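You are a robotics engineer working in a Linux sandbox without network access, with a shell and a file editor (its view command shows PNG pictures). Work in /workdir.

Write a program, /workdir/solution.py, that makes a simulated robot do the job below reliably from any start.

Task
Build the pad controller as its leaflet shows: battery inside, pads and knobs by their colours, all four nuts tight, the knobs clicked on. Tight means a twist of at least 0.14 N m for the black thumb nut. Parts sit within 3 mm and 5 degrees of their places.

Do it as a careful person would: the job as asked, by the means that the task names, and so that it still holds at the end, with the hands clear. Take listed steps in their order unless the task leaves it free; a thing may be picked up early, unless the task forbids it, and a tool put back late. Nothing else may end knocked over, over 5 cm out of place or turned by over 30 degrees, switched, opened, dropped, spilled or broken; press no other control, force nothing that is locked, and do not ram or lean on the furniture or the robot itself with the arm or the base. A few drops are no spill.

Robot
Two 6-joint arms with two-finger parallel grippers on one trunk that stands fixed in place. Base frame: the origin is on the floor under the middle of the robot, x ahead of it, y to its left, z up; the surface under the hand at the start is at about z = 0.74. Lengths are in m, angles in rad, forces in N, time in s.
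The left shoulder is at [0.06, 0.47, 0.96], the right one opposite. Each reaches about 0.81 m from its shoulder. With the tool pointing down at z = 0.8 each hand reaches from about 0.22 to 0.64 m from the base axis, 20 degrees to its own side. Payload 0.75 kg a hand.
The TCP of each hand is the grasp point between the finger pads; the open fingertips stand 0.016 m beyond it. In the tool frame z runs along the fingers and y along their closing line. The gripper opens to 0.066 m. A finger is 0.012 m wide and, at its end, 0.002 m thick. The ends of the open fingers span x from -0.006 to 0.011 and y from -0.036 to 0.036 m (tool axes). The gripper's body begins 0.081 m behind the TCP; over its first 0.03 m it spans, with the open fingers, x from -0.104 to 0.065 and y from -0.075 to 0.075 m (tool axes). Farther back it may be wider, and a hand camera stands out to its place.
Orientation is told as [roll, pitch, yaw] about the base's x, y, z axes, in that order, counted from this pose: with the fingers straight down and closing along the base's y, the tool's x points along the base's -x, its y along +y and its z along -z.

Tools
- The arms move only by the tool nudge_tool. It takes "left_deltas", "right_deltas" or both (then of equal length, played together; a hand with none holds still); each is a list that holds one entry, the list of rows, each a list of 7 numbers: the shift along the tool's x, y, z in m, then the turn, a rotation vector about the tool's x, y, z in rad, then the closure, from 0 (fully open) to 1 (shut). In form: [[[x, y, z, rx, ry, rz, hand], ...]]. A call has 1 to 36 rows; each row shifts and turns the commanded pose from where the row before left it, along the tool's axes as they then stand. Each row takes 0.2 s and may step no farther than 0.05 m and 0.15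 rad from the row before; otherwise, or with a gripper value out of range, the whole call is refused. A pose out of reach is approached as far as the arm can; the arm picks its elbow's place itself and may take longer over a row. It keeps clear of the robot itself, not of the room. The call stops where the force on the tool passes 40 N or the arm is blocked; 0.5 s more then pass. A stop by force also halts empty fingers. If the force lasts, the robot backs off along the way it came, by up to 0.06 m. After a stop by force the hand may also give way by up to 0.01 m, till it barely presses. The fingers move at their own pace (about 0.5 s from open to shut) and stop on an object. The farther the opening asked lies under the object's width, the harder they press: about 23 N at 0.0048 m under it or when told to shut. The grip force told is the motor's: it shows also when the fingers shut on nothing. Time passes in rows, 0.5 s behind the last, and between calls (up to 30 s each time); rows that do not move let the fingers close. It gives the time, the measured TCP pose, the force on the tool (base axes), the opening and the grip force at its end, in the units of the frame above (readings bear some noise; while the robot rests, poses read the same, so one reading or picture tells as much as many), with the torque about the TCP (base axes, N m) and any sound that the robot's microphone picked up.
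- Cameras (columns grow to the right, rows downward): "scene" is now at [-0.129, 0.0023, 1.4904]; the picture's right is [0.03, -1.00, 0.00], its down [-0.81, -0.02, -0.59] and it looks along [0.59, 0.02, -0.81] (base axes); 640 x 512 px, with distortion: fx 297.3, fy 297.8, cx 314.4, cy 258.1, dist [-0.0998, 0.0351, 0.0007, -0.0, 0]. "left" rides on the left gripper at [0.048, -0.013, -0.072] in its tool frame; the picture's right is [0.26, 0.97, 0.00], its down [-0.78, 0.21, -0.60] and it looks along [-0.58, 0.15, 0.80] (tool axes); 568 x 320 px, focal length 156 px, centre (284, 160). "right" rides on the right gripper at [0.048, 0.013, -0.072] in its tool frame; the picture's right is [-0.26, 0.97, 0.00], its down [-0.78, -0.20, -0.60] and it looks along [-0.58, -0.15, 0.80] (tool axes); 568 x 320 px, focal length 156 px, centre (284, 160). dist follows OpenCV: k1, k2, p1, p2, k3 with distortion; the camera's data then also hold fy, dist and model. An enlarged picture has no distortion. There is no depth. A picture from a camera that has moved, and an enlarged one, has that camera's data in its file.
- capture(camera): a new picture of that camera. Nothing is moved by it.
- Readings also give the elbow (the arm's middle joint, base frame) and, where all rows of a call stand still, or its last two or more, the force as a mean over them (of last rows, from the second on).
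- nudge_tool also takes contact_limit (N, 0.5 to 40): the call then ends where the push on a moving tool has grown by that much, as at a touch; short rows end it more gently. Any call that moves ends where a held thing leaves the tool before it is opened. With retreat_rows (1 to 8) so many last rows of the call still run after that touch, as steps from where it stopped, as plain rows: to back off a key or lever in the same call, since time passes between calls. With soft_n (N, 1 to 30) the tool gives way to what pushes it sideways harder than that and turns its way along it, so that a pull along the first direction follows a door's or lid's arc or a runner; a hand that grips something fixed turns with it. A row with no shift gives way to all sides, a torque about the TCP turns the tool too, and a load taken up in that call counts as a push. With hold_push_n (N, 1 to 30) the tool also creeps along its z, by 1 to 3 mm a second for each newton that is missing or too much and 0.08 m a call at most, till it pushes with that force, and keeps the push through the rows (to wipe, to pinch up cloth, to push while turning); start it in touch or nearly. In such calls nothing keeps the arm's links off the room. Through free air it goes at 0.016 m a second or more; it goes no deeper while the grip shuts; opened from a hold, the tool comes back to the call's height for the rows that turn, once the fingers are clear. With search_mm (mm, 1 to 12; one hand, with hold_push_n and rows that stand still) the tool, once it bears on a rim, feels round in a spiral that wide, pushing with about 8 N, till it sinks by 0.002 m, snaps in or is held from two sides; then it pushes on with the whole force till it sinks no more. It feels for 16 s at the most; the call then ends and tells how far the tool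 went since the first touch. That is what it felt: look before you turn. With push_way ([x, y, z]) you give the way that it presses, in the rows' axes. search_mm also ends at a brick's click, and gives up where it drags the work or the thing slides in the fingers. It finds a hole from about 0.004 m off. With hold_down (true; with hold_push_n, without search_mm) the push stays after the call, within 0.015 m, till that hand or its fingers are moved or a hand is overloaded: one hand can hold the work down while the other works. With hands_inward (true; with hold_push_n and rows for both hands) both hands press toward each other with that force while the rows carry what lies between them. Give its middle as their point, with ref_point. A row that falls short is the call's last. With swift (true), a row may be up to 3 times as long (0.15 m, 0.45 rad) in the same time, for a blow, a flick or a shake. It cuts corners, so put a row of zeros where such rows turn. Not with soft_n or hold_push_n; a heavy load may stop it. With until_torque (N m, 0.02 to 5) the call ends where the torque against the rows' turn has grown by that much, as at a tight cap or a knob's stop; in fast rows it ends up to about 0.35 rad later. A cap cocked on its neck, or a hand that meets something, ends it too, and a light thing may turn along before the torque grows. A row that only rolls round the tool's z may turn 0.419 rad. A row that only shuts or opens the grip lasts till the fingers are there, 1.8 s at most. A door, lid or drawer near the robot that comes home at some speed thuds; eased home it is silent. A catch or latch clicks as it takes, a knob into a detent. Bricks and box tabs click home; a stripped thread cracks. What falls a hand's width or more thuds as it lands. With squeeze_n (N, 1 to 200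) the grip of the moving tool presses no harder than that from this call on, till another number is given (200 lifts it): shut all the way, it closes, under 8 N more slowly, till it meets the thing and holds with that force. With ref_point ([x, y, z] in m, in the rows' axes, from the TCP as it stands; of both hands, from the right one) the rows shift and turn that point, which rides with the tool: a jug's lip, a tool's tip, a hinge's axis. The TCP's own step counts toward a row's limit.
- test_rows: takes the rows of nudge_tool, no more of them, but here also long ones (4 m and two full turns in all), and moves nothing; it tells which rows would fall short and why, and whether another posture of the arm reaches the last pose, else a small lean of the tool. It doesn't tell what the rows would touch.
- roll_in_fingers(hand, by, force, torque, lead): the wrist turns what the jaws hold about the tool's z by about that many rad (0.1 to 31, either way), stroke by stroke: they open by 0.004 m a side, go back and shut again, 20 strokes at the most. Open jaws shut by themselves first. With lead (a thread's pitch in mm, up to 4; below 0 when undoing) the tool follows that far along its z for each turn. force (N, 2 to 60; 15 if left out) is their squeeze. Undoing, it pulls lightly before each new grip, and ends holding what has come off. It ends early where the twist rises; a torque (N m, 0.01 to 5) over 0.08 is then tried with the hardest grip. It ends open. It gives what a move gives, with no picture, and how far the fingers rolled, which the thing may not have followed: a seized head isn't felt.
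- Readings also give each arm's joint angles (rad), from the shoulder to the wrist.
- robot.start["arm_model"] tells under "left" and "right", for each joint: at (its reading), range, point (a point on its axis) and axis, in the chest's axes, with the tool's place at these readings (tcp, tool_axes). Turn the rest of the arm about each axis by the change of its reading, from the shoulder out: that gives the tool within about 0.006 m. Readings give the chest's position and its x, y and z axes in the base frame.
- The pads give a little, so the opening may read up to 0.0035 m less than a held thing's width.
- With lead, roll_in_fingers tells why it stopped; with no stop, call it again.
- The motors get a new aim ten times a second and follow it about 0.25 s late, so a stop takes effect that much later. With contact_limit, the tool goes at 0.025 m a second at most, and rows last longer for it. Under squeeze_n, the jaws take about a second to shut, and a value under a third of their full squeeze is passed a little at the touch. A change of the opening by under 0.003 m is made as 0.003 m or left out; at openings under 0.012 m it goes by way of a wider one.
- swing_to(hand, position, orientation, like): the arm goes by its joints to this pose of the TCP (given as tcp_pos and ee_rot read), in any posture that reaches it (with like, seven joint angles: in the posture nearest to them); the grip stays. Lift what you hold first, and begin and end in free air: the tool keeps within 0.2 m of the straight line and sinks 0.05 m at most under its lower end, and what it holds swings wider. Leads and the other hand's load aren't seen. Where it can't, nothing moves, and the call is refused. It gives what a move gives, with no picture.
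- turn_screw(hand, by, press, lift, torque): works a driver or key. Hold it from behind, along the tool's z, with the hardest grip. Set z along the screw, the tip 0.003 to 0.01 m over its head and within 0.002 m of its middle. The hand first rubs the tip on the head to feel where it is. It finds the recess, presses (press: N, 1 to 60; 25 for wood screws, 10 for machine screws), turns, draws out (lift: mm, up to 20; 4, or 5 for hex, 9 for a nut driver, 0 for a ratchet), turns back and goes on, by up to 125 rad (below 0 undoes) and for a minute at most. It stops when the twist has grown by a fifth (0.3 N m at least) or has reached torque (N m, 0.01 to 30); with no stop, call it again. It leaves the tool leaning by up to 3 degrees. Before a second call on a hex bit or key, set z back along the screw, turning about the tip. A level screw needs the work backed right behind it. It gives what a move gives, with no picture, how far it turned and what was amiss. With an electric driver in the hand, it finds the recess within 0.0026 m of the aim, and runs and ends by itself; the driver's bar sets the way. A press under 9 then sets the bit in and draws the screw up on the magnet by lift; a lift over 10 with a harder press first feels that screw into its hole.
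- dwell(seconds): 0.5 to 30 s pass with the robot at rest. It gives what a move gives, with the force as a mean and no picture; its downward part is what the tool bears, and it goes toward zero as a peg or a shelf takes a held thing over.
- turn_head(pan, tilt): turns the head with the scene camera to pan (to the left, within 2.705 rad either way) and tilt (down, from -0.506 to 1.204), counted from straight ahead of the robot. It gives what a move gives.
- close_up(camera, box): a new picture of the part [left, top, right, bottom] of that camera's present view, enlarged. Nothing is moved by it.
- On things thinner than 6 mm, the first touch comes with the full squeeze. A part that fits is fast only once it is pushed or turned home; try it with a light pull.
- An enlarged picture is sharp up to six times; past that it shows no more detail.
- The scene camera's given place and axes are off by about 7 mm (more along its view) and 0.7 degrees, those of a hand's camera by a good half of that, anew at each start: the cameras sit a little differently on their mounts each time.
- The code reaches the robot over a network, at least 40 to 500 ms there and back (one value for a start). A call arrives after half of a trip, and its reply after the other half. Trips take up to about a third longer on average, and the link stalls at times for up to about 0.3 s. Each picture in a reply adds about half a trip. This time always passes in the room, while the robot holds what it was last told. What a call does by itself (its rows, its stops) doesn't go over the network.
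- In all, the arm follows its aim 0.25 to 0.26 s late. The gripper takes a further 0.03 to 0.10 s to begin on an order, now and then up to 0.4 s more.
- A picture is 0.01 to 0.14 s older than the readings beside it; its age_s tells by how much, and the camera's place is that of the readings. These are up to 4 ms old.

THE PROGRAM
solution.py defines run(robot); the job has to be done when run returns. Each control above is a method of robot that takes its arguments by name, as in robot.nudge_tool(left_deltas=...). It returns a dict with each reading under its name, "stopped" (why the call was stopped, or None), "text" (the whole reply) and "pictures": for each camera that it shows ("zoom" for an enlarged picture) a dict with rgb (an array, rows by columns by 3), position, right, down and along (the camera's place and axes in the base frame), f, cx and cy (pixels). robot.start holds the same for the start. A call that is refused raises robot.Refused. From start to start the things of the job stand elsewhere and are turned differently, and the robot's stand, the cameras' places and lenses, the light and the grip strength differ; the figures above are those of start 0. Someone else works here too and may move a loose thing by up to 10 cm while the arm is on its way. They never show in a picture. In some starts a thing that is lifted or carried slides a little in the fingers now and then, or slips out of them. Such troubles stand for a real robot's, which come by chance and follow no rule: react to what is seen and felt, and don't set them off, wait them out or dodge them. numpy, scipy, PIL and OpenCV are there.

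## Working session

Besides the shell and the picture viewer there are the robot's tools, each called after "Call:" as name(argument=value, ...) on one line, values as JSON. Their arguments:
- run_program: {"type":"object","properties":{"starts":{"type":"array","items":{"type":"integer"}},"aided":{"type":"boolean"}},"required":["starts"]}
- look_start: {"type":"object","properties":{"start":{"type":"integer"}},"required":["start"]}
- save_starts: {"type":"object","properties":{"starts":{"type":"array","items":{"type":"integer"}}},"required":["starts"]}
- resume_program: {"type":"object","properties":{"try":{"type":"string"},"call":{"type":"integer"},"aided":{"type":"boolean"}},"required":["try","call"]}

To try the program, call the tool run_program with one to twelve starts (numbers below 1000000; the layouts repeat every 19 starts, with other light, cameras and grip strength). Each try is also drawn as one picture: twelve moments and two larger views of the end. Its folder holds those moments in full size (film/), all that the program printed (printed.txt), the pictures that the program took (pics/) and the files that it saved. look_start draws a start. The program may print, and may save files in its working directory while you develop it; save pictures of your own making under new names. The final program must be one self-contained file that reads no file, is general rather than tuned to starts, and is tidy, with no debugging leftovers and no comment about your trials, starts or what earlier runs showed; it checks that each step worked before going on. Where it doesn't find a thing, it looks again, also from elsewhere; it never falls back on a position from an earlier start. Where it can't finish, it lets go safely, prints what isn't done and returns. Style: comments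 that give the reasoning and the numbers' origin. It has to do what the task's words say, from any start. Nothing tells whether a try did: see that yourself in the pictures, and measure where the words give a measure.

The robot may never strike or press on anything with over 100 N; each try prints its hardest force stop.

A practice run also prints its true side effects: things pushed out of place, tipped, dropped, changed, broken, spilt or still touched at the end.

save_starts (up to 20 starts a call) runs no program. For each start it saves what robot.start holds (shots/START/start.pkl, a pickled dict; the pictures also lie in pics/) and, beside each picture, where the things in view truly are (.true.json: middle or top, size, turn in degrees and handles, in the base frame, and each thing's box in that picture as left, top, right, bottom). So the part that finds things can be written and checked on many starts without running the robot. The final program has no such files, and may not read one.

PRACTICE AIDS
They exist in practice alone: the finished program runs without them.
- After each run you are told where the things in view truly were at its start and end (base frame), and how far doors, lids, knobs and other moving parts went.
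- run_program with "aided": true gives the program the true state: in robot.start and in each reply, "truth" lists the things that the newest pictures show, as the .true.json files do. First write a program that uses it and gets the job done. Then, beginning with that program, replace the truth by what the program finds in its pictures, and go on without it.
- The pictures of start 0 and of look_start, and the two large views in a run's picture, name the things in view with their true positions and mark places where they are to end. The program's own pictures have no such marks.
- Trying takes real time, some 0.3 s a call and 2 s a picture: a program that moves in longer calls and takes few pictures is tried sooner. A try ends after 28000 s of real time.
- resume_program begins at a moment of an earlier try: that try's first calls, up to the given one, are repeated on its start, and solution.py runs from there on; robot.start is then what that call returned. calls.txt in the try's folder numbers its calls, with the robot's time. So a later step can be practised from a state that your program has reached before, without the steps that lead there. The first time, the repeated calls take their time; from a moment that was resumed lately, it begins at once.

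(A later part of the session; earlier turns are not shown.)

Call:
run_program(starts=[3,4,8,10,11,12,13,14,15,16,17,18], aided=true)

```text
start 3: the program ran to its end; ended at 1999 s after 1417 calls; force stops 0; side effects: none; picture: runs/027_start3/film.png
truly, at the start (base frame, m): pad controller case middle [0.615, 0.136, 0.765], turned -96.0 degrees; block battery middle [0.392, 0.111, 0.748], turned 138.0 degrees; green circuit board middle [0.553, 0.393, 0.768], turned -56.0 degrees; red drum pad middle [0.374, 0.297, 0.747], turned -64.0 degrees; yellow drum pad middle [0.467, 0.144, 0.747], turned -143.0 degrees; green drum pad middle [0.445, 0.442, 0.747], turned -77.0 degrees; blue drum pad middle [0.448, 0.295, 0.747], turned -103.0 degrees; blue drum pad middle [0.387, 0.407, 0.747], turned 117.0 degrees; red drum pad middle [0.395, 0.349, 0.747], turned 33.0 degrees; green drum pad middle [0.409, 0.208, 0.747], turned -65.0 degrees; white face plate middle [0.617, -0.116, 0.759], turned -89.0 degrees; black thumb nut middle [0.489, 0.005, 0.747], turned -5.0 degrees; black thumb nut middle [0.473, 0.074, 0.747], turned 107.0 degrees; black thumb nut middle [0.434, -0.076, 0.747], turned -129.0 degrees; black thumb nut middle [0.475, -0.251, 0.747], turned -31.0 degrees; small orange knob middle [0.386, -0.029, 0.748], turned -133.0 degrees
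truly, at the end (base frame, m): pad controller case middle [0.383, -0.055, 0.765], turned 92.0 degrees; block battery middle [0.384, -0.055, 0.756], turned 92.0 degrees; green circuit board middle [0.384, -0.055, 0.779], turned 92.0 degrees; red drum pad middle [0.384, -0.109, 0.777], turned 3.0 degrees; yellow drum pad middle [0.382, -0.073, 0.777], turned 2.0 degrees; green drum pad middle [0.424, 0.001, 0.777], turned 2.0 degrees; blue drum pad middle [0.428, -0.107, 0.777], turned -88.0 degrees; blue drum pad middle [0.38, -0.001, 0.777], turned -178.0 degrees; red drum pad middle [0.426, -0.071, 0.777], turned 93.0 degrees; yellow drum pad middle [0.425, -0.035, 0.777], turned -88.0 degrees; green drum pad middle [0.381, -0.037, 0.777], turned -88.0 degrees; white face plate middle [0.383, -0.055, 0.778], turned 92.0 degrees; black thumb nut middle [0.322, 0.028, 0.786], turned 43.0 degrees; black thumb nut middle [0.438, 0.033, 0.786], turned 95.0 degrees; black thumb nut middle [0.328, -0.143, 0.786], turned -146.0 degrees; black thumb nut middle [0.444, -0.139, 0.786], turned -44.0 degrees
The pad controller is built.
calls 1417 pics 305 real 2768 cpu 43

start 4: the program ran to its end; ended at 1878 s after 1568 calls; force stops 0; side effects: none; picture: runs/027_start4/film.png
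truly, at the start (base frame, m): pad controller case middle [0.64, -0.105, 0.765], turned -90.0 degrees; block battery middle [0.508, -0.144, 0.748], turned 33.0 degrees; green circuit board middle [0.702, 0.161, 0.767], turned 98.0 degrees; red drum pad middle [0.458, -0.007, 0.747], turned -81.0 degrees; yellow drum pad middle [0.503, 0.077, 0.747], turned 22.0 degrees; green drum pad middle [0.405, 0.273, 0.747], turned 88.0 degrees; blue drum pad middle [0.474, 0.137, 0.747], turned -69.0 degrees; blue drum pad middle [0.406, 0.015, 0.747], turned -9.0 degrees; red drum pad middle [0.399, 0.129, 0.747], turned 74.0 degrees; yellow drum pad middle [0.413, 0.206, 0.747], turned 57.0 degrees; green drum pad middle [0.584, 0.074, 0.747], turned -12.0 degrees; white face plate middle [0.631, -0.352, 0.759], turned -90.0 degrees; black thumb nut middle [0.537, -0.072, 0.747], turned 5.0 degrees; black thumb nut middle [0.493, -0.211, 0.747], turned 86.0 degrees; black thumb nut middle [0.462, -0.284, 0.747], turned -149.0 degrees; black thumb nut middle [0.502, -0.338, 0.747], turned 170.0 degrees
truly, at the end (base frame, m): pad controller case middle [0.431, -0.009, 0.765], turned 93.0 degrees; green circuit board middle [0.431, -0.009, 0.779], turned 93.0 degrees; red drum pad middle [0.432, -0.063, 0.777], turned -177.0 degrees; yellow drum pad middle [0.43, -0.027, 0.777], turned 1.0 degrees; green drum pad middle [0.471, 0.047, 0.777], turned -178.0 degrees; blue drum pad middle [0.476, -0.061, 0.777], turned -87.0 degrees; blue drum pad middle [0.427, 0.045, 0.777], turned 2.0 degrees; red drum pad middle [0.474, -0.025, 0.777], turned 93.0 degrees; yellow drum pad middle [0.472, 0.011, 0.777], turned 2.0 degrees; green drum pad middle [0.429, 0.009, 0.777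], turned -87.0 degrees; white face plate middle [0.431, -0.009, 0.778], turned 93.0 degrees; black thumb nut middle [0.377, -0.098, 0.786], turned 42.0 degrees; black thumb nut middle [0.485, 0.079, 0.786], turned 163.0 degrees; black thumb nut middle [0.369, 0.074, 0.786], turned 160.0 degrees; black thumb nut middle [0.493, -0.092, 0.786], turned -170.0 degrees; small orange knob middle [0.389, -0.069, 0.788], turned 97.0 degrees
The pad controller is built.
calls 1568 pics 320 real 2611 cpu 42

start 8: the program ran to its end; ended at 1897 s after 1716 calls; force stops 0; side effects: none; picture: runs/027_start8/film.png
truly, at the start (base frame, m): pad controller case middle [0.615, -0.068, 0.765], turned -75.0 degrees; block battery middle [0.465, -0.092, 0.748], turned 89.0 degrees; green circuit board middle [0.517, 0.274, 0.761], turned 176.0 degrees; red drum pad middle [0.485, 0.132, 0.747], turned 12.0 degrees; yellow drum pad middle [0.384, 0.0, 0.747], turned -91.0 degrees; green drum pad middle [0.372, 0.173, 0.747], turned -108.0 degrees; blue drum pad middle [0.421, 0.051, 0.747], turned -43.0 degrees; blue drum pad middle [0.332, 0.024, 0.747], turned 152.0 degrees; red drum pad middle [0.436, 0.13, 0.747], turned -66.0 degrees; yellow drum pad middle [0.542, 0.227, 0.748], turned -138.0 degrees; green drum pad middle [0.486, 0.008, 0.747], turned 178.0 degrees; white face plate middle [0.624, -0.311, 0.759], turned -79.0 degrees; black thumb nut middle [0.458, -0.15, 0.747], turned 99.0 degrees; black thumb nut middle [0.408, -0.143, 0.747], turned 99.0 degrees; black thumb nut middle [0.458, -0.201, 0.747], turned -1.0 degrees; black thumb nut middle [0.485, -0.37, 0.747], turned 67.0 degrees
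truly, at the end (base frame, m): pad controller case middle [0.443, -0.4, 0.765], turned 89.0 degrees; block battery middle [0.443, -0.401, 0.756], turned 89.0 degrees; green circuit board middle [0.443, -0.401, 0.779], turned 90.0 degrees; red drum pad middle [0.484, -0.419, 0.777], turned -90.0 degrees; yellow drum pad middle [0.441, -0.418, 0.777], turned -90.0 degrees; green drum pad middle [0.486, -0.347, 0.777], turned -90.0 degrees; blue drum pad middle [0.441, -0.346, 0.777], turned 90.0 degrees; blue drum pad middle [0.485, -0.455, 0.777], turned 180.0 degrees; red drum pad middle [0.44, -0.455, 0.777], turned 180.0 degrees; yellow drum pad middle [0.485, -0.383, 0.777], turned 179.0 degrees; green drum pad middle [0.441, -0.383, 0.777], turned 179.0 degrees; white face plate middle [0.442, -0.401, 0.778], turned 89.0 degrees; black thumb nut middle [0.502, -0.315, 0.786], turned 39.0 degrees; black thumb nut middle [0.386, -0.314, 0.786], turned 89.0 degrees; black thumb nut middle [0.499, -0.487, 0.786], turned -45.0 degrees; black thumb nut middle [0.383, -0.485, 0.786], turned 52.0 degrees
Trouble: the battery is not where it was.
Trouble: the right arm stopped in row 5 (right hand): the arm was blocked.
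Trouble: the case sits so in the fingers that its place is out of reach.
Trouble: the right arm stopped in row 4 (right hand): the arm was blocked.
Trouble: the black knob doesn't go in.
Trouble: the purple knob doesn't go in.
The pad controller is built.
calls 1716 pics 352 real 2721 cpu 54

start 10: the program ran to its end; ended at 1462 s after 1387 calls; force stops 0; side effects: none; picture: runs/027_start10/film.png
truly, at the start (base frame, m): pad controller case middle [0.54, -0.005, 0.765], turned -90.0 degrees; block battery middle [0.403, 0.014, 0.748], turned 25.0 degrees; green circuit board middle [0.458, 0.227, 0.768], turned -179.0 degrees; red drum pad middle [0.345, 0.186, 0.747], turned -63.0 degrees; yellow drum pad middle [0.355, 0.123, 0.747], turned 61.0 degrees; green drum pad middle [0.291, 0.323, 0.747], turned 44.0 degrees; blue drum pad middle [0.289, 0.129, 0.747], turned -88.0 degrees; red drum pad middle [0.298, 0.266, 0.747], turned 140.0 degrees; yellow drum pad middle [0.363, 0.348, 0.747], turned -48.0 degrees; white face plate middle [0.564, -0.244, 0.759], turned -99.0 degrees; black thumb nut middle [0.364, -0.095, 0.747], turned 5.0 degrees; black thumb nut middle [0.367, -0.054, 0.747], turned 91.0 degrees; black thumb nut middle [0.359, -0.163, 0.747], turned 132.0 degrees; black thumb nut middle [0.392, -0.208, 0.747], turned -51.0 degrees; small orange knob middle [0.335, 0.023, 0.748], turned 71.0 degrees; small black knob middle [0.322, -0.272, 0.748], turned 100.0 degrees
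truly, at the end (base frame, m): pad controller case middle [0.345, -0.023, 0.765], turned -92.0 degrees; block battery middle [0.344, -0.022, 0.755], turned -92.0 degrees; green circuit board middle [0.345, -0.023, 0.779], turned -92.0 degrees; red drum pad middle [0.304, -0.003, 0.777], turned -2.0 degrees; yellow drum pad middle [0.302, -0.039, 0.777], turned -2.0 degrees; green drum pad middle [0.347, -0.041, 0.777], turned 178.0 degrees; blue drum pad middle [0.306, 0.033, 0.777], turned -94.0 degrees; blue drum pad middle [0.345, -0.076, 0.777], turned -3.0 degrees; red drum pad middle [0.35, 0.031, 0.777], turned -92.0 degrees; yellow drum pad middle [0.349, -0.005, 0.777], turned 88.0 degrees; green drum pad middle [0.301, -0.075, 0.777], turned 178.0 degrees; white face plate middle [0.345, -0.022, 0.778], turned -92.0 degrees; black thumb nut middle [0.406, 0.061, 0.786], turned -67.0 degrees; black thumb nut middle [0.4, -0.111, 0.786], turned 79.0 degrees; black thumb nut middle [0.29, 0.065, 0.786], turned 132.0 degrees; black thumb nut middle [0.284, -0.107, 0.786], turned -49.0 degrees
The pad controller is built.
calls 1387 pics 299 real 2248 cpu 38

start 11: the program ran to its end; ended at 2211 s after 1479 calls; force stops 1, the hardest at 40 N; side effects: none; picture: runs/027_start11/film.png
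truly, at the start (base frame, m): pad controller case middle [0.572, -0.047, 0.765], turned 2.0 degrees; block battery middle [0.419, 0.005, 0.748], turned 72.0 degrees; green circuit board middle [0.514, 0.222, 0.762], turned -77.0 degrees; red drum pad middle [0.477, 0.076, 0.747], turned -90.0 degrees; yellow drum pad middle [0.354, 0.033, 0.747], turned -37.0 degrees; green drum pad middle [0.351, 0.295, 0.747], turned -148.0 degrees; blue drum pad middle [0.538, 0.102, 0.747], turned 23.0 degrees; blue drum pad middle [0.302, 0.248, 0.747], turned -91.0 degrees; red drum pad middle [0.337, 0.165, 0.747], turned -92.0 degrees; yellow drum pad middle [0.39, 0.238, 0.747], turned 120.0 degrees; green drum pad middle [0.345, 0.093, 0.747], turned -110.0 degrees; white face plate middle [0.546, -0.246, 0.759], turned -93.0 degrees; black thumb nut middle [0.384, -0.082, 0.747], turned 2.0 degrees; black thumb nut middle [0.425, -0.108, 0.747], turned 4.0 degrees; black thumb nut middle [0.384, -0.182, 0.747], turned 103.0 degrees; black thumb nut middle [0.33, -0.257, 0.747], turned -135.0 degrees
truly, at the end (base frame, m): pad controller case middle [0.348, 0.016, 0.765], turned 94.0 degrees; block battery middle [0.349, 0.016, 0.755], turned 94.0 degrees; green circuit board middle [0.348, 0.015, 0.779], turned 94.0 degrees; red drum pad middle [0.35, -0.038, 0.777], turned -87.0 degrees; yellow drum pad middle [0.348, -0.003, 0.777], turned -86.0 degrees; green drum pad middle [0.387, 0.072, 0.777], turned -177.0 degrees; blue drum pad middle [0.394, -0.036, 0.777], turned 4.0 degrees; blue drum pad middle [0.343, 0.069, 0.777], turned -87.0 degrees; red drum pad middle [0.391, 0.0, 0.777], turned -177.0 degrees; yellow drum pad middle [0.389, 0.036, 0.777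], turned 94.0 degrees; green drum pad middle [0.346, 0.033, 0.777], turned -86.0 degrees; white face plate middle [0.348, 0.016, 0.778], turned 94.0 degrees; black thumb nut middle [0.285, 0.098, 0.786], turned -67.0 degrees; black thumb nut middle [0.401, 0.105, 0.786], turned -64.0 degrees; black thumb nut middle [0.412, -0.066, 0.786], turned 89.0 degrees; black thumb nut middle [0.296, -0.074, 0.786], turned -120.0 degrees
Trouble: the left arm stopped in row 3 (left hand): the force on the tool passed its limit at 40 N (the readings are from after the stop).
The pad controller is built.
calls 1479 pics 314 real 3167 cpu 42

start 12: the program ran to its end; ended at 2512 s after 1313 calls; force stops 0; side effects: none; picture: runs/027_start12/film.png
truly, at the start (base frame, m): pad controller case middle [0.552, -0.002, 0.765], turned -90.0 degrees; block battery middle [0.357, 0.074, 0.748], turned -161.0 degrees; green circuit board middle [0.374, 0.375, 0.762], turned 87.0 degrees; red drum pad middle [0.462, 0.187, 0.747], turned 165.0 degrees; yellow drum pad middle [0.333, 0.242, 0.747], turned 81.0 degrees; blue drum pad middle [0.444, 0.235, 0.747], turned -84.0 degrees; blue drum pad middle [0.371, 0.188, 0.747], turned -163.0 degrees; red drum pad middle [0.315, 0.179, 0.747], turned 82.0 degrees; green drum pad middle [0.433, 0.05, 0.747], turned 21.0 degrees; white face plate middle [0.575, -0.257, 0.759], turned -95.0 degrees; black thumb nut middle [0.345, -0.122, 0.747], turned -49.0 degrees; black thumb nut middle [0.357, -0.019, 0.747], turned 73.0 degrees; black thumb nut middle [0.443, -0.161, 0.747], turned -22.0 degrees; black thumb nut middle [0.397, -0.239, 0.747], turned -83.0 degrees; small orange knob middle [0.431, -0.03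, 0.748], turned -65.0 degrees; small black knob middle [0.361, -0.335, 0.748], turned -145.0 degrees
truly, at the end (base frame, m): pad controller case middle [0.35, -0.032, 0.765], turned -96.0 degrees; block battery middle [0.349, -0.031, 0.756], turned -96.0 degrees; green circuit board middle [0.35, -0.032, 0.779], turned -96.0 degrees; red drum pad middle [0.357, 0.022, 0.777], turned 84.0 degrees; yellow drum pad middle [0.306, -0.046, 0.777], turned -97.0 degrees; green drum pad middle [0.35, -0.049, 0.777], turned 85.0 degrees; blue drum pad middle [0.313, 0.026, 0.777], turned -96.0 degrees; blue drum pad middle [0.347, -0.086, 0.777], turned -95.0 degrees; red drum pad middle [0.309, -0.01, 0.777], turned -5.0 degrees; yellow drum pad middle [0.354, -0.014, 0.777], turned -6.0 degrees; green drum pad middle [0.303, -0.081, 0.777], turned 84.0 degrees; white face plate middle [0.351, -0.032, 0.778], turned -96.0 degrees; black thumb nut middle [0.284, -0.112, 0.786], turned -81.0 degrees; black thumb nut middle [0.416, 0.048, 0.786], turned 114.0 degrees; black thumb nut middle [0.3, 0.059, 0.786], turned -26.0 degrees; black thumb nut middle [0.399, -0.123, 0.786], turned -77.0 degrees
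Trouble: the case is not where it was.
Trouble: the orange knob is not where it was.
Trouble: the orange knob is not where it was.
Trouble: the orange knob is not where it was.
Trouble: the orange knob is not where it was.
Trouble: the orange knob is not where it was.
Trouble: the orange knob is not where it was.
Trouble: the orange knob is not where it was.
Not done: orange knob, black knob, purple knob, black knob, orange knob
calls 1313 pics 386 real 3280 cpu 464

start 13: the program ran to its end; ended at 1699 s after 1404 calls; force stops 0; side effects: none; picture: runs/027_start13/film.png
truly, at the start (base frame, m): pad controller case middle [0.583, 0.031, 0.765], turned 90.0 degrees; block battery middle [0.397, 0.059, 0.748], turned -142.0 degrees; green circuit board middle [0.637, 0.282, 0.769], turned -142.0 degrees; red drum pad middle [0.386, 0.158, 0.747], turned -104.0 degrees; yellow drum pad middle [0.335, -0.01, 0.747], turned -72.0 degrees; green drum pad middle [0.335, 0.327, 0.747], turned -107.0 degrees; blue drum pad middle [0.396, 0.209, 0.747], turned 159.0 degrees; blue drum pad middle [0.336, 0.154, 0.747], turned -5.0 degrees; red drum pad middle [0.333, 0.226, 0.747], turned -23.0 degrees; yellow drum pad middle [0.449, 0.289, 0.747], turned -109.0 degrees; green drum pad middle [0.402, -0.004, 0.747], turned -151.0 degrees; white face plate middle [0.601, -0.278, 0.759], turned -95.0 degrees; black thumb nut middle [0.472, -0.028, 0.747], turned 166.0 degrees; black thumb nut middle [0.392, -0.125, 0.747], turned -151.0 degrees; black thumb nut middle [0.297, -0.096, 0.747], turned -167.0 degrees; black thumb nut middle [0.482, -0.252, 0.747], turned -28.0 degrees
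truly, at the end (base frame, m): pad controller case middle [0.354, 0.005, 0.765], turned 89.0 degrees; block battery middle [0.353, 0.006, 0.756], turned 89.0 degrees; green circuit board middle [0.353, 0.005, 0.779], turned 88.0 degrees; red drum pad middle [0.35, -0.049, 0.777], turned -92.0 degrees; yellow drum pad middle [0.35, -0.013, 0.777], turned 178.0 degrees; green drum pad middle [0.397, 0.057, 0.777], turned -2.0 degrees; blue drum pad middle [0.353, 0.059, 0.777], turned 178.0 degrees; blue drum pad middle [0.394, -0.05, 0.777], turned 89.0 degrees; red drum pad middle [0.395, -0.014, 0.777], turned 178.0 degrees; yellow drum pad middle [0.396, 0.022, 0.777], turned -92.0 degrees; green drum pad middle [0.352, 0.023, 0.777], turned -92.0 degrees; white face plate middle [0.354, 0.005, 0.778], turned 89.0 degrees; black thumb nut middle [0.414, 0.089, 0.786], turned 100.0 degrees; black thumb nut middle [0.298, 0.092, 0.786], turned 100.0 degrees; black thumb nut middle [0.294, -0.08, 0.786], turned 133.0 degrees; black thumb nut middle [0.41, -0.083, 0.786], turned -28.0 degrees
Trouble: the orange knob didn't click.
The pad controller is built.
calls 1404 pics 304 real 2411 cpu 39

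start 14: the program ran to its end; ended at 1455 s after 1213 calls; force stops 0; side effects: none; picture: runs/027_start14/film.png
truly, at the start (base frame, m): pad controller case middle [0.572, 0.012, 0.765], turned -90.0 degrees; block battery middle [0.432, -0.003, 0.748], turned 102.0 degrees; green circuit board middle [0.568, 0.338, 0.761], turned 20.0 degrees; red drum pad middle [0.423, 0.163, 0.747], turned 10.0 degrees; yellow drum pad middle [0.319, 0.153, 0.747], turned -126.0 degrees; green drum pad middle [0.281, 0.341, 0.747], turned 79.0 degrees; blue drum pad middle [0.448, 0.117, 0.747], turned 100.0 degrees; blue drum pad middle [0.285, 0.239, 0.747], turned 85.0 degrees; red drum pad middle [0.356, 0.226, 0.747], turned -116.0 degrees; yellow drum pad middle [0.372, 0.314, 0.747], turned -92.0 degrees; green drum pad middle [0.455, 0.057, 0.747], turned 166.0 degrees; white face plate middle [0.577, -0.26, 0.759], turned -86.0 degrees; black thumb nut middle [0.459, -0.072, 0.747], turned -30.0 degrees; black thumb nut middle [0.414, -0.091, 0.747], turned 39.0 degrees; black thumb nut middle [0.38, -0.194, 0.747], turned 154.0 degrees; black thumb nut middle [0.423, -0.339, 0.747], turned 29.0 degrees
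truly, at the end (base frame, m): pad controller case middle [0.313, -0.06, 0.77], turned -80.0 degrees; block battery middle [0.313, -0.06, 0.761], turned -80.0 degrees; green circuit board middle [0.311, -0.06, 0.783], turned -80.0 degrees; red drum pad middle [0.267, -0.05, 0.778], turned 10.0 degrees; yellow drum pad middle [0.273, -0.085, 0.778], turned -170.0 degrees; green drum pad middle [0.316, -0.078, 0.782], turned 10.0 degrees; blue drum pad middle [0.322, -0.113, 0.782], turned 100.0 degrees; blue drum pad middle [0.261, -0.014, 0.778], turned 100.0 degrees; red drum pad middle [0.305, -0.007, 0.782], turned -80.0 degrees; yellow drum pad middle [0.31, -0.042, 0.782], turned -80.0 degrees; green drum pad middle [0.279, -0.12, 0.779], turned -170.0 degrees; white face plate middle [0.311, -0.061, 0.783], turned -80.0 degrees; black thumb nut middle [0.4, -0.083, 0.749], turned -67.0 degrees; black thumb nut middle [0.383, -0.135, 0.797], turned 18.0 degrees; black thumb nut middle [0.24, 0.015, 0.786], turned -178.0 degrees; black thumb nut middle [0.269, -0.154, 0.787], turned 58.0 degrees
Trouble: the battery is not where it was.
Trouble: the case is not where it was.
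Trouble: the fingers closed to 0 mm on the nut.
Trouble: the case is not where it was.
Trouble: the nut is not where it was.
Trouble: the nut is not where it was.
Trouble: the left arm stopped in row 4 (left hand): the held thing left the tool.
Trouble: the fingers closed to 0 mm on the nut.
Trouble: the fingers closed to 0 mm on the nut.
Trouble: the left arm stopped in row 4 (left hand): the held thing left the tool.
Trouble: the fingers closed to 0 mm on the nut.
Not done: nut, orange knob, black knob, purple knob, black knob, orange knob
calls 1213 pics 310 real 2175 cpu 189

start 15: the program ran to its end; ended at 1632 s after 1382 calls; force stops 0; side effects: none; picture: runs/027_start15/film.png
truly, at the start (base frame, m): pad controller case middle [0.494, 0.006, 0.765], turned 2.0 degrees; block battery middle [0.347, -0.094, 0.748], turned -98.0 degrees; green circuit board middle [0.517, 0.316, 0.751], turned 64.0 degrees; red drum pad middle [0.445, 0.156, 0.747], turned -168.0 degrees; yellow drum pad middle [0.321, -0.021, 0.747], turned -113.0 degrees; green drum pad middle [0.333, 0.266, 0.747], turned 44.0 degrees; blue drum pad middle [0.373, 0.203, 0.747], turned 177.0 degrees; blue drum pad middle [0.323, 0.112, 0.747], turned -66.0 degrees; red drum pad middle [0.32, 0.198, 0.747], turned -112.0 degrees; yellow drum pad middle [0.388, 0.251, 0.747], turned -90.0 degrees; green drum pad middle [0.32, 0.05, 0.747], turned -134.0 degrees; white face plate middle [0.575, -0.285, 0.759], turned -77.0 degrees; black thumb nut middle [0.505, -0.138, 0.747], turned -96.0 degrees; black thumb nut middle [0.442, -0.104, 0.747], turned -48.0 degrees; black thumb nut middle [0.418, -0.163, 0.747], turned 65.0 degrees; black thumb nut middle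 [0.317, -0.273, 0.747], turned -96.0 degrees
truly, at the end (base frame, m): pad controller case middle [0.371, -0.017, 0.765], turned 96.0 degrees; block battery middle [0.372, -0.016, 0.757], turned 96.0 degrees; green circuit board middle [0.371, -0.017, 0.779], turned 96.0 degrees; red drum pad middle [0.375, -0.07, 0.777], turned 96.0 degrees; yellow drum pad middle [0.371, -0.035, 0.777], turned -84.0 degrees; green drum pad middle [0.406, 0.041, 0.777], turned -174.0 degrees; blue drum pad middle [0.363, 0.037, 0.777], turned -174.0 degrees; blue drum pad middle [0.418, -0.066, 0.777], turned 6.0 degrees; red drum pad middle [0.414, -0.03, 0.777], turned 96.0 degrees; yellow drum pad middle [0.411, 0.006, 0.777], turned 6.0 degrees; green drum pad middle [0.367, 0.001, 0.777], turned -84.0 degrees; white face plate middle [0.371, -0.016, 0.778], turned 96.0 degrees; black thumb nut middle [0.42, 0.075, 0.786], turned -123.0 degrees; black thumb nut middle [0.323, -0.108, 0.786], turned -60.0 degrees; black thumb nut middle [0.304, 0.063, 0.786], turned 72.0 degrees; black thumb nut middle [0.438, -0.096, 0.786], turned -121.0 degrees
The pad controller is built.
calls 1382 pics 287 real 2403 cpu 38

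start 16: the program ran to its end; ended at 1478 s after 1377 calls; force stops 0; side effects: none; picture: runs/027_start16/film.png
truly, at the start (base frame, m): pad controller case middle [0.585, 0.036, 0.765], turned -79.0 degrees; block battery middle [0.375, 0.16, 0.748], turned 118.0 degrees; green circuit board middle [0.556, 0.323, 0.768], turned 139.0 degrees; red drum pad middle [0.46, 0.159, 0.747], turned 157.0 degrees; yellow drum pad middle [0.29, 0.082, 0.747], turned 174.0 degrees; green drum pad middle [0.284, 0.345, 0.747], turned 115.0 degrees; blue drum pad middle [0.388, 0.243, 0.747], turned 141.0 degrees; blue drum pad middle [0.368, 0.093, 0.747], turned -147.0 degrees; red drum pad middle [0.283, 0.203, 0.747], turned -88.0 degrees; yellow drum pad middle [0.318, 0.271, 0.747], turned 121.0 degrees; green drum pad middle [0.458, 0.053, 0.747], turned -156.0 degrees; white face plate middle [0.599, -0.262, 0.759], turned -91.0 degrees; black thumb nut middle [0.419, -0.029, 0.747], turned -4.0 degrees; black thumb nut middle [0.486, -0.207, 0.747], turned -17.0 degrees; black thumb nut middle [0.381, -0.1, 0.747], turned 108.0 degrees; black thumb nut middle [0.409, -0.201, 0.747], turned -63.0 degrees
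truly, at the end (base frame, m): pad controller case middle [0.341, -0.052, 0.765], turned -91.0 degrees; block battery middle [0.342, -0.053, 0.756], turned -91.0 degrees; green circuit board middle [0.341, -0.052, 0.779], turned -91.0 degrees; red drum pad middle [0.3, -0.033, 0.777], turned 89.0 degrees; yellow drum pad middle [0.299, -0.069, 0.777], turned 179.0 degrees; green drum pad middle [0.343, -0.071, 0.777], turned 179.0 degrees; blue drum pad middle [0.3, 0.003, 0.777], turned 88.0 degrees; blue drum pad middle [0.342, -0.106, 0.777], turned -91.0 degrees; red drum pad middle [0.345, 0.002, 0.777], turned -1.0 degrees; yellow drum pad middle [0.343, -0.034, 0.777], turned -1.0 degrees; green drum pad middle [0.298, -0.105, 0.777], turned 179.0 degrees; white face plate middle [0.342, -0.052, 0.778], turned -91.0 degrees; black thumb nut middle [0.282, -0.136, 0.786], turned -9.0 degrees; black thumb nut middle [0.285, 0.036, 0.786], turned 2.0 degrees; black thumb nut middle [0.398, -0.139, 0.786], turned 78.0 degrees; black thumb nut middle [0.401, 0.033, 0.786], turned -112.0 degrees
The pad controller is built.
calls 1377 pics 296 real 2192 cpu 37

start 17: the program ran to its end; ended at 1473 s after 1301 calls; force stops 0; side effects: none; picture: runs/027_start17/film.png
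truly, at the start (base frame, m): pad controller case middle [0.553, 0.072, 0.765], turned 13.0 degrees; block battery middle [0.406, 0.092, 0.748], turned 83.0 degrees; green circuit board middle [0.496, 0.324, 0.768], turned 155.0 degrees; red drum pad middle [0.449, 0.257, 0.747], turned 150.0 degrees; yellow drum pad middle [0.323, 0.125, 0.747], turned 88.0 degrees; green drum pad middle [0.308, 0.378, 0.747], turned 75.0 degrees; blue drum pad middle [0.397, 0.313, 0.747], turned -93.0 degrees; blue drum pad middle [0.328, 0.207, 0.747], turned -139.0 degrees; red drum pad middle [0.301, 0.31, 0.747], turned -119.0 degrees; green drum pad middle [0.387, 0.173, 0.747], turned -112.0 degrees; white face plate middle [0.549, -0.239, 0.759], turned -93.0 degrees; black thumb nut middle [0.503, -0.069, 0.747], turned -69.0 degrees; black thumb nut middle [0.393, -0.052, 0.747], turned -59.0 degrees; black thumb nut middle [0.39, -0.17, 0.747], turned 123.0 degrees; black thumb nut middle [0.392, -0.246, 0.747], turned -177.0 degrees; small orange knob middle [0.308, 0.006, 0.748], turned -148.0 degrees
truly, at the end (base frame, m): pad controller case middle [0.365, -0.009, 0.765], turned -8.0 degrees; block battery middle [0.364, -0.009, 0.756], turned -8.0 degrees; green circuit board middle [0.365, -0.01, 0.779], turned -8.0 degrees; red drum pad middle [0.342, -0.049, 0.777], turned 82.0 degrees; yellow drum pad middle [0.377, -0.055, 0.777], turned 172.0 degrees; green drum pad middle [0.383, -0.01, 0.777], turned -98.0 degrees; blue drum pad middle [0.418, -0.015, 0.777], turned 172.0 degrees; blue drum pad middle [0.306, -0.045, 0.777], turned -97.0 degrees; red drum pad middle [0.312, -0.001, 0.777], turned 82.0 degrees; yellow drum pad middle [0.347, -0.006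, 0.777], turned -8.0 degrees; green drum pad middle [0.413, -0.06, 0.777], turned -97.0 degrees; white face plate middle [0.365, -0.009, 0.778], turned -8.0 degrees; black thumb nut middle [0.287, 0.06, 0.786], turned -74.0 degrees; black thumb nut middle [0.458, 0.037, 0.786], turned 2.0 degrees; black thumb nut middle [0.271, -0.055, 0.786], turned 117.0 degrees; black thumb nut middle [0.442, -0.078, 0.786], turned -167.0 degrees
The pad controller is built.
calls 1301 pics 297 real 2076 cpu 39

start 18: the program ran to its end; ended at 1804 s after 1332 calls; force stops 0; side effects: none; picture: runs/027_start18/film.png
truly, at the start (base frame, m): pad controller case middle [0.557, -0.021, 0.765], turned -87.0 degrees; block battery middle [0.377, 0.027, 0.748], turned 166.0 degrees; green circuit board middle [0.506, 0.275, 0.768], turned 12.0 degrees; red drum pad middle [0.47, 0.141, 0.747], turned 93.0 degrees; yellow drum pad middle [0.38, 0.097, 0.747], turned 101.0 degrees; green drum pad middle [0.297, 0.308, 0.747], turned -108.0 degrees; blue drum pad middle [0.339, 0.242, 0.747], turned 30.0 degrees; blue drum pad middle [0.296, 0.162, 0.747], turned -80.0 degrees; red drum pad middle [0.29, 0.247, 0.747], turned 81.0 degrees; yellow drum pad middle [0.353, 0.336, 0.747], turned 12.0 degrees; green drum pad middle [0.439, 0.062, 0.747], turned -178.0 degrees; white face plate middle [0.553, -0.253, 0.759], turned -94.0 degrees; black thumb nut middle [0.41, -0.019, 0.747], turned 102.0 degrees; black thumb nut middle [0.397, -0.148, 0.747], turned -139.0 degrees; black thumb nut middle [0.385, -0.192, 0.747], turned -84.0 degrees; black thumb nut middle [0.377, -0.276, 0.747], turned -48.0 degrees
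truly, at the end (base frame, m): pad controller case middle [0.336, -0.006, 0.765], turned -91.0 degrees; block battery middle [0.336, -0.006, 0.756], turned -91.0 degrees; green circuit board middle [0.336, -0.007, 0.779], turned -91.0 degrees; red drum pad middle [0.294, 0.012, 0.777], turned 89.0 degrees; yellow drum pad middle [0.293, -0.023, 0.777], turned 89.0 degrees; green drum pad middle [0.337, -0.024, 0.777], turned 89.0 degrees; blue drum pad middle [0.295, 0.048, 0.777], turned -1.0 degrees; blue drum pad middle [0.337, -0.06, 0.777], turned -1.0 degrees; red drum pad middle [0.339, 0.047, 0.777], turned 89.0 degrees; yellow drum pad middle [0.339, 0.012, 0.777], turned -1.0 degrees; green drum pad middle [0.293, -0.06, 0.777], turned 89.0 degrees; white face plate middle [0.337, -0.007, 0.778], turned -91.0 degrees; black thumb nut middle [0.277, -0.091, 0.786], turned 180.0 degrees; black thumb nut middle [0.28, 0.081, 0.786], turned -108.0 degrees; black thumb nut middle [0.396, 0.079, 0.786], turned -9.0 degrees; black thumb nut middle [0.393, -0.093, 0.786], turned -45.0 degrees
Trouble: the black knob didn't click.
The pad controller is built.
calls 1332 pics 302 real 2542 cpu 40
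```

```bash
cd /workdir; grep -n -E "TROUBLE|STEP|!!" runs/027_start12/trace.txt | cut -c1-150 | head -34; n=$(grep -n "TROUBLE" runs/027_start12/trace.txt | sed -n 2p | cut -d: -f1); sed -n "$((n-12)),$((n+22))p" runs/027_start12/trace.txt | cut -c1-420
```

```text
62:  56    109 STEP 0 slot battery [0. 0.]
159: 149    259   !! nudge_tool None {'left hand out of reach, approached as far as the arm can': "row 13 (row 13: the arm would meet the robot's body
163: 151    261   !! nudge_tool None {'left hand out of reach, approached as far as the arm can': "row 2 (row 2: the arm would meet the robot's body; 
164: 152    262   !! nudge_tool None {'left hand out of reach, approached as far as the arm can': "row 1 (row 1: the arm would meet the robot's body; 
165: 153    263   !! nudge_tool None {'left hand out of reach, approached as far as the arm can': "row 1 (row 1: the arm would meet the robot's body; 
166: 154    265   !! nudge_tool None {'left hand out of reach, approached as far as the arm can': "row 1 (row 1: the arm would meet the robot's body; 
167: 155    266   !! nudge_tool None {'left hand out of reach, approached as far as the arm can': "row 1 (row 1: the arm would meet the robot's body; 
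168: 156    267   !! nudge_tool None {'left hand out of reach, approached as far as the arm can': "row 1 (row 1: the arm would meet the robot's body; 
169: 157    268   !! nudge_tool None {'left hand out of reach, approached as far as the arm can': "row 1 (row 1: the arm would meet the robot's body; 
220: 209    341 STEP 1 slot board [0. 0.]
258: 254    410 STEP 2 slot red pad [-54.   2.]
286: 284    459 STEP 3 slot yellow pad [-18.   2.]
312: 309    497 STEP 4 slot green pad [18.  2.]
337: 334    535 STEP 5 slot blue pad [54.  2.]
362: 366    580 STEP 6 slot blue pad [-54. -42.]
390: 394    620 STEP 7 slot red pad [-18. -42.]
415: 425    666 STEP 8 slot yellow pad [ 18. -42.]
440: 452    712 STEP 9 slot green pad [ 54. -42.]
480: 487    761 STEP 10 slot plate [0. 0.]
518: 524    815 STEP 11 slot nut [-86. -58.]
583: 589    920     TROUBLE sight the case is not where it was
600: 598    935 STEP 11 slot nut [-86. -58.]
668: 669   1036 STEP 12 slot nut [86. 58.]
783: 785   1218 STEP 13 slot nut [ 86. -58.]
929: 940   1439 STEP 14 slot nut [-86.  58.]
1075:1077   1636 STEP 15 slot orange knob [-58.  45.]
1080:1079   1645   TROUBLE sight the orange knob is not where it was
1100:1087   1653 STEP 15 slot orange knob [-58.  45.]
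1210:1093   1700   TROUBLE sight the orange knob is not where it was
1219:1095   1705   TROUBLE sight the orange knob is not where it was
1325:1103   1751   TROUBLE sight the orange knob is not where it was
1342:1112   1783   TROUBLE sight the orange knob is not where it was
1362:1120   1792 STEP 15 slot orange knob [-58.  45.]
1445:1125   1827   TROUBLE sight the orange knob is not where it was
1077   1636       fit#249 inspect s1.00 L85 d[ 0.  -0.6  0.   0.8  0.1 -0.7]
1077   1636       fit#249 inspect s0.96 L68 d[-0.5 -0.5 -0.1  0.7 -0.1 -1. ]
1077   1636       fit#249 inspect s0.86 L99 d[ 0.1  0.6 -0.1 -0.5  0.1  0. ]
1077   1636       fit#249 inspect s0.88 L110 d[-0.1 -0.9 -0.3  0.5 -0.4  0. ]
1077   1636       fit#249 inspect s0.86 L108 d[ 0.8 -0.2 -0.1  0.4  0.2 -0.3]
1077   1636       fit#249 inspect s0.84 L109 d[-0.5  0.3 -0.4  0.1 -0.2 -0.4]
1077   1636   survey  = None case(353.7 -25.7 2.0 y-95.8 t0.1); orange knob(305.7 -211.1 -0.0 y-0.0 t0.0); black knob(363.7 -329.2 -0.0 y0.0 t0.1); black knob(340.5 -171.0 0.0 y-0.0 t0.0); purple knob(306.4 88.2 -0.0 y0.0 t0.1); orange knob(435.4 -24.6 -0.0 y0.0 t0.0) [5 calls] [1.0 cpu]
1077   1636 STEP 15 slot orange knob [-58.  45.]
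1077   1636 by_way_of orange knob(435.4 -24.6 -0.0 y0.0 t0.0) (404.2 27.4 41.5 y-95.8 t0.1) True = move right c35.6 lean-10 at[0.7 0.  4.4] gy0 ->(500.0 -140.0 0.0 y0.0 t0.0)   
1077   1636 next_move orange knob(435.4 -24.6 -0.0 y0.0 t0.0) (404.2 27.4 41.5 y-95.8 t0.1) True = move right c35.6 lean-10 at[0.7 0.  4.4] gy0 ->(500.0 -140.0 0.0 y0.0 t0.0) False   
1077   1636 > pick orange knob(435.4 -24.6 -0.0 y0.0 t0.0) move right c35.6 lean-10 at[0.7 0.  4.4] gy0 ->(500.0 -140.0 0.0 y0.0 t0.0)
1079   1645     fit#250 sight s0.00 L0 d[0. 0. 0. 0. 0. 0.]
1079   1645   TROUBLE sight the orange knob is not where it was
1079   1645 > let_go 
1081   1648   fingers_to 66.00 = None gap 65.6 tool(437.0 -26.1 104.0 y-0.0 t10.0)  
1081   1648   > look_round 
1082   1653     > survey 
1086   1653         fit#254 find_large s0.90 L1854 d[ 0.1 -0.2  0.2  0.   0.  -0. ]
1086   1653         fit#254 find_large s0.90 L1854 d[ 0. -0.  0. -0.  0. -0.]
1087   1653         fit#255 inspect s0.95 L66 d[-0.7  0.  -0.4  0.3 -0.6  0.1]
1087   1653         fit#255 inspect s1.00 L87 d[ 0.   0.3 -0.3 -0.7 -0.5  0.1]
1087   1653         fit#255 inspect s0.95 L84 d[-0.5 -0.6 -0.3  0.7 -0.   0.5]
1087   1653         fit#255 inspect s1.00 L87 d[-0.  -0.4 -0.3  0.6 -0.4  0.2]
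1087   1653         fit#255 inspect s1.00 L64 d[ 0.8  0.2 -0.4 -0.3  0.7  0.3]
1087   1653         fit#255 inspect s0.96 L87 d[ 0.7 -0.3 -0.4 -0.2  0.7  0.1]
1087   1653         fit#255 inspect s1.00 L85 d[-0.  -0.6 -0.   0.8  0.  -0.8]
1087   1653         fit#255 inspect s0.98 L66 d[-0.6 -0.5 -0.1  0.8 -0.1 -0.9]
1087   1653         fit#255 inspect s0.85 L99 d[ 0.2  0.7  0.  -0.5  0.2  0.1]
1087   1653         fit#255 inspect s0.89 L110 d[-0.2 -0.9 -0.3  0.4 -0.4 -0. ]
1087   1653         fit#255 inspect s0.87 L108 d[ 0.8 -0.2 -0.1  0.3  0.2 -0.3]
1087   1653         fit#255 inspect s0.84 L109 d[-0.5  0.4 -0.4  0.1 -0.1 -0.3]
1087   1653     survey  = None case(353.4 -25.8 2.2 y-95.8 t0.2); orange knob(305.7 -211.1 -0.0 y-0.0 t0.0); black knob(363.7 -329.2 -0.0 y-0.0 t0.1); purple knob(306.5 88.2 -0.0 y-0.0 t0.1); black knob(340.5 -171.0 0.0 y0.0 t0.0) [5 calls] [1.1 cpu]
1087   1653 STEP 15 slot orange knob [-58.  45.]
1087   1653 > hunt orange knob
1088   1653   identify . . orange knob arr(3,) = None   
```

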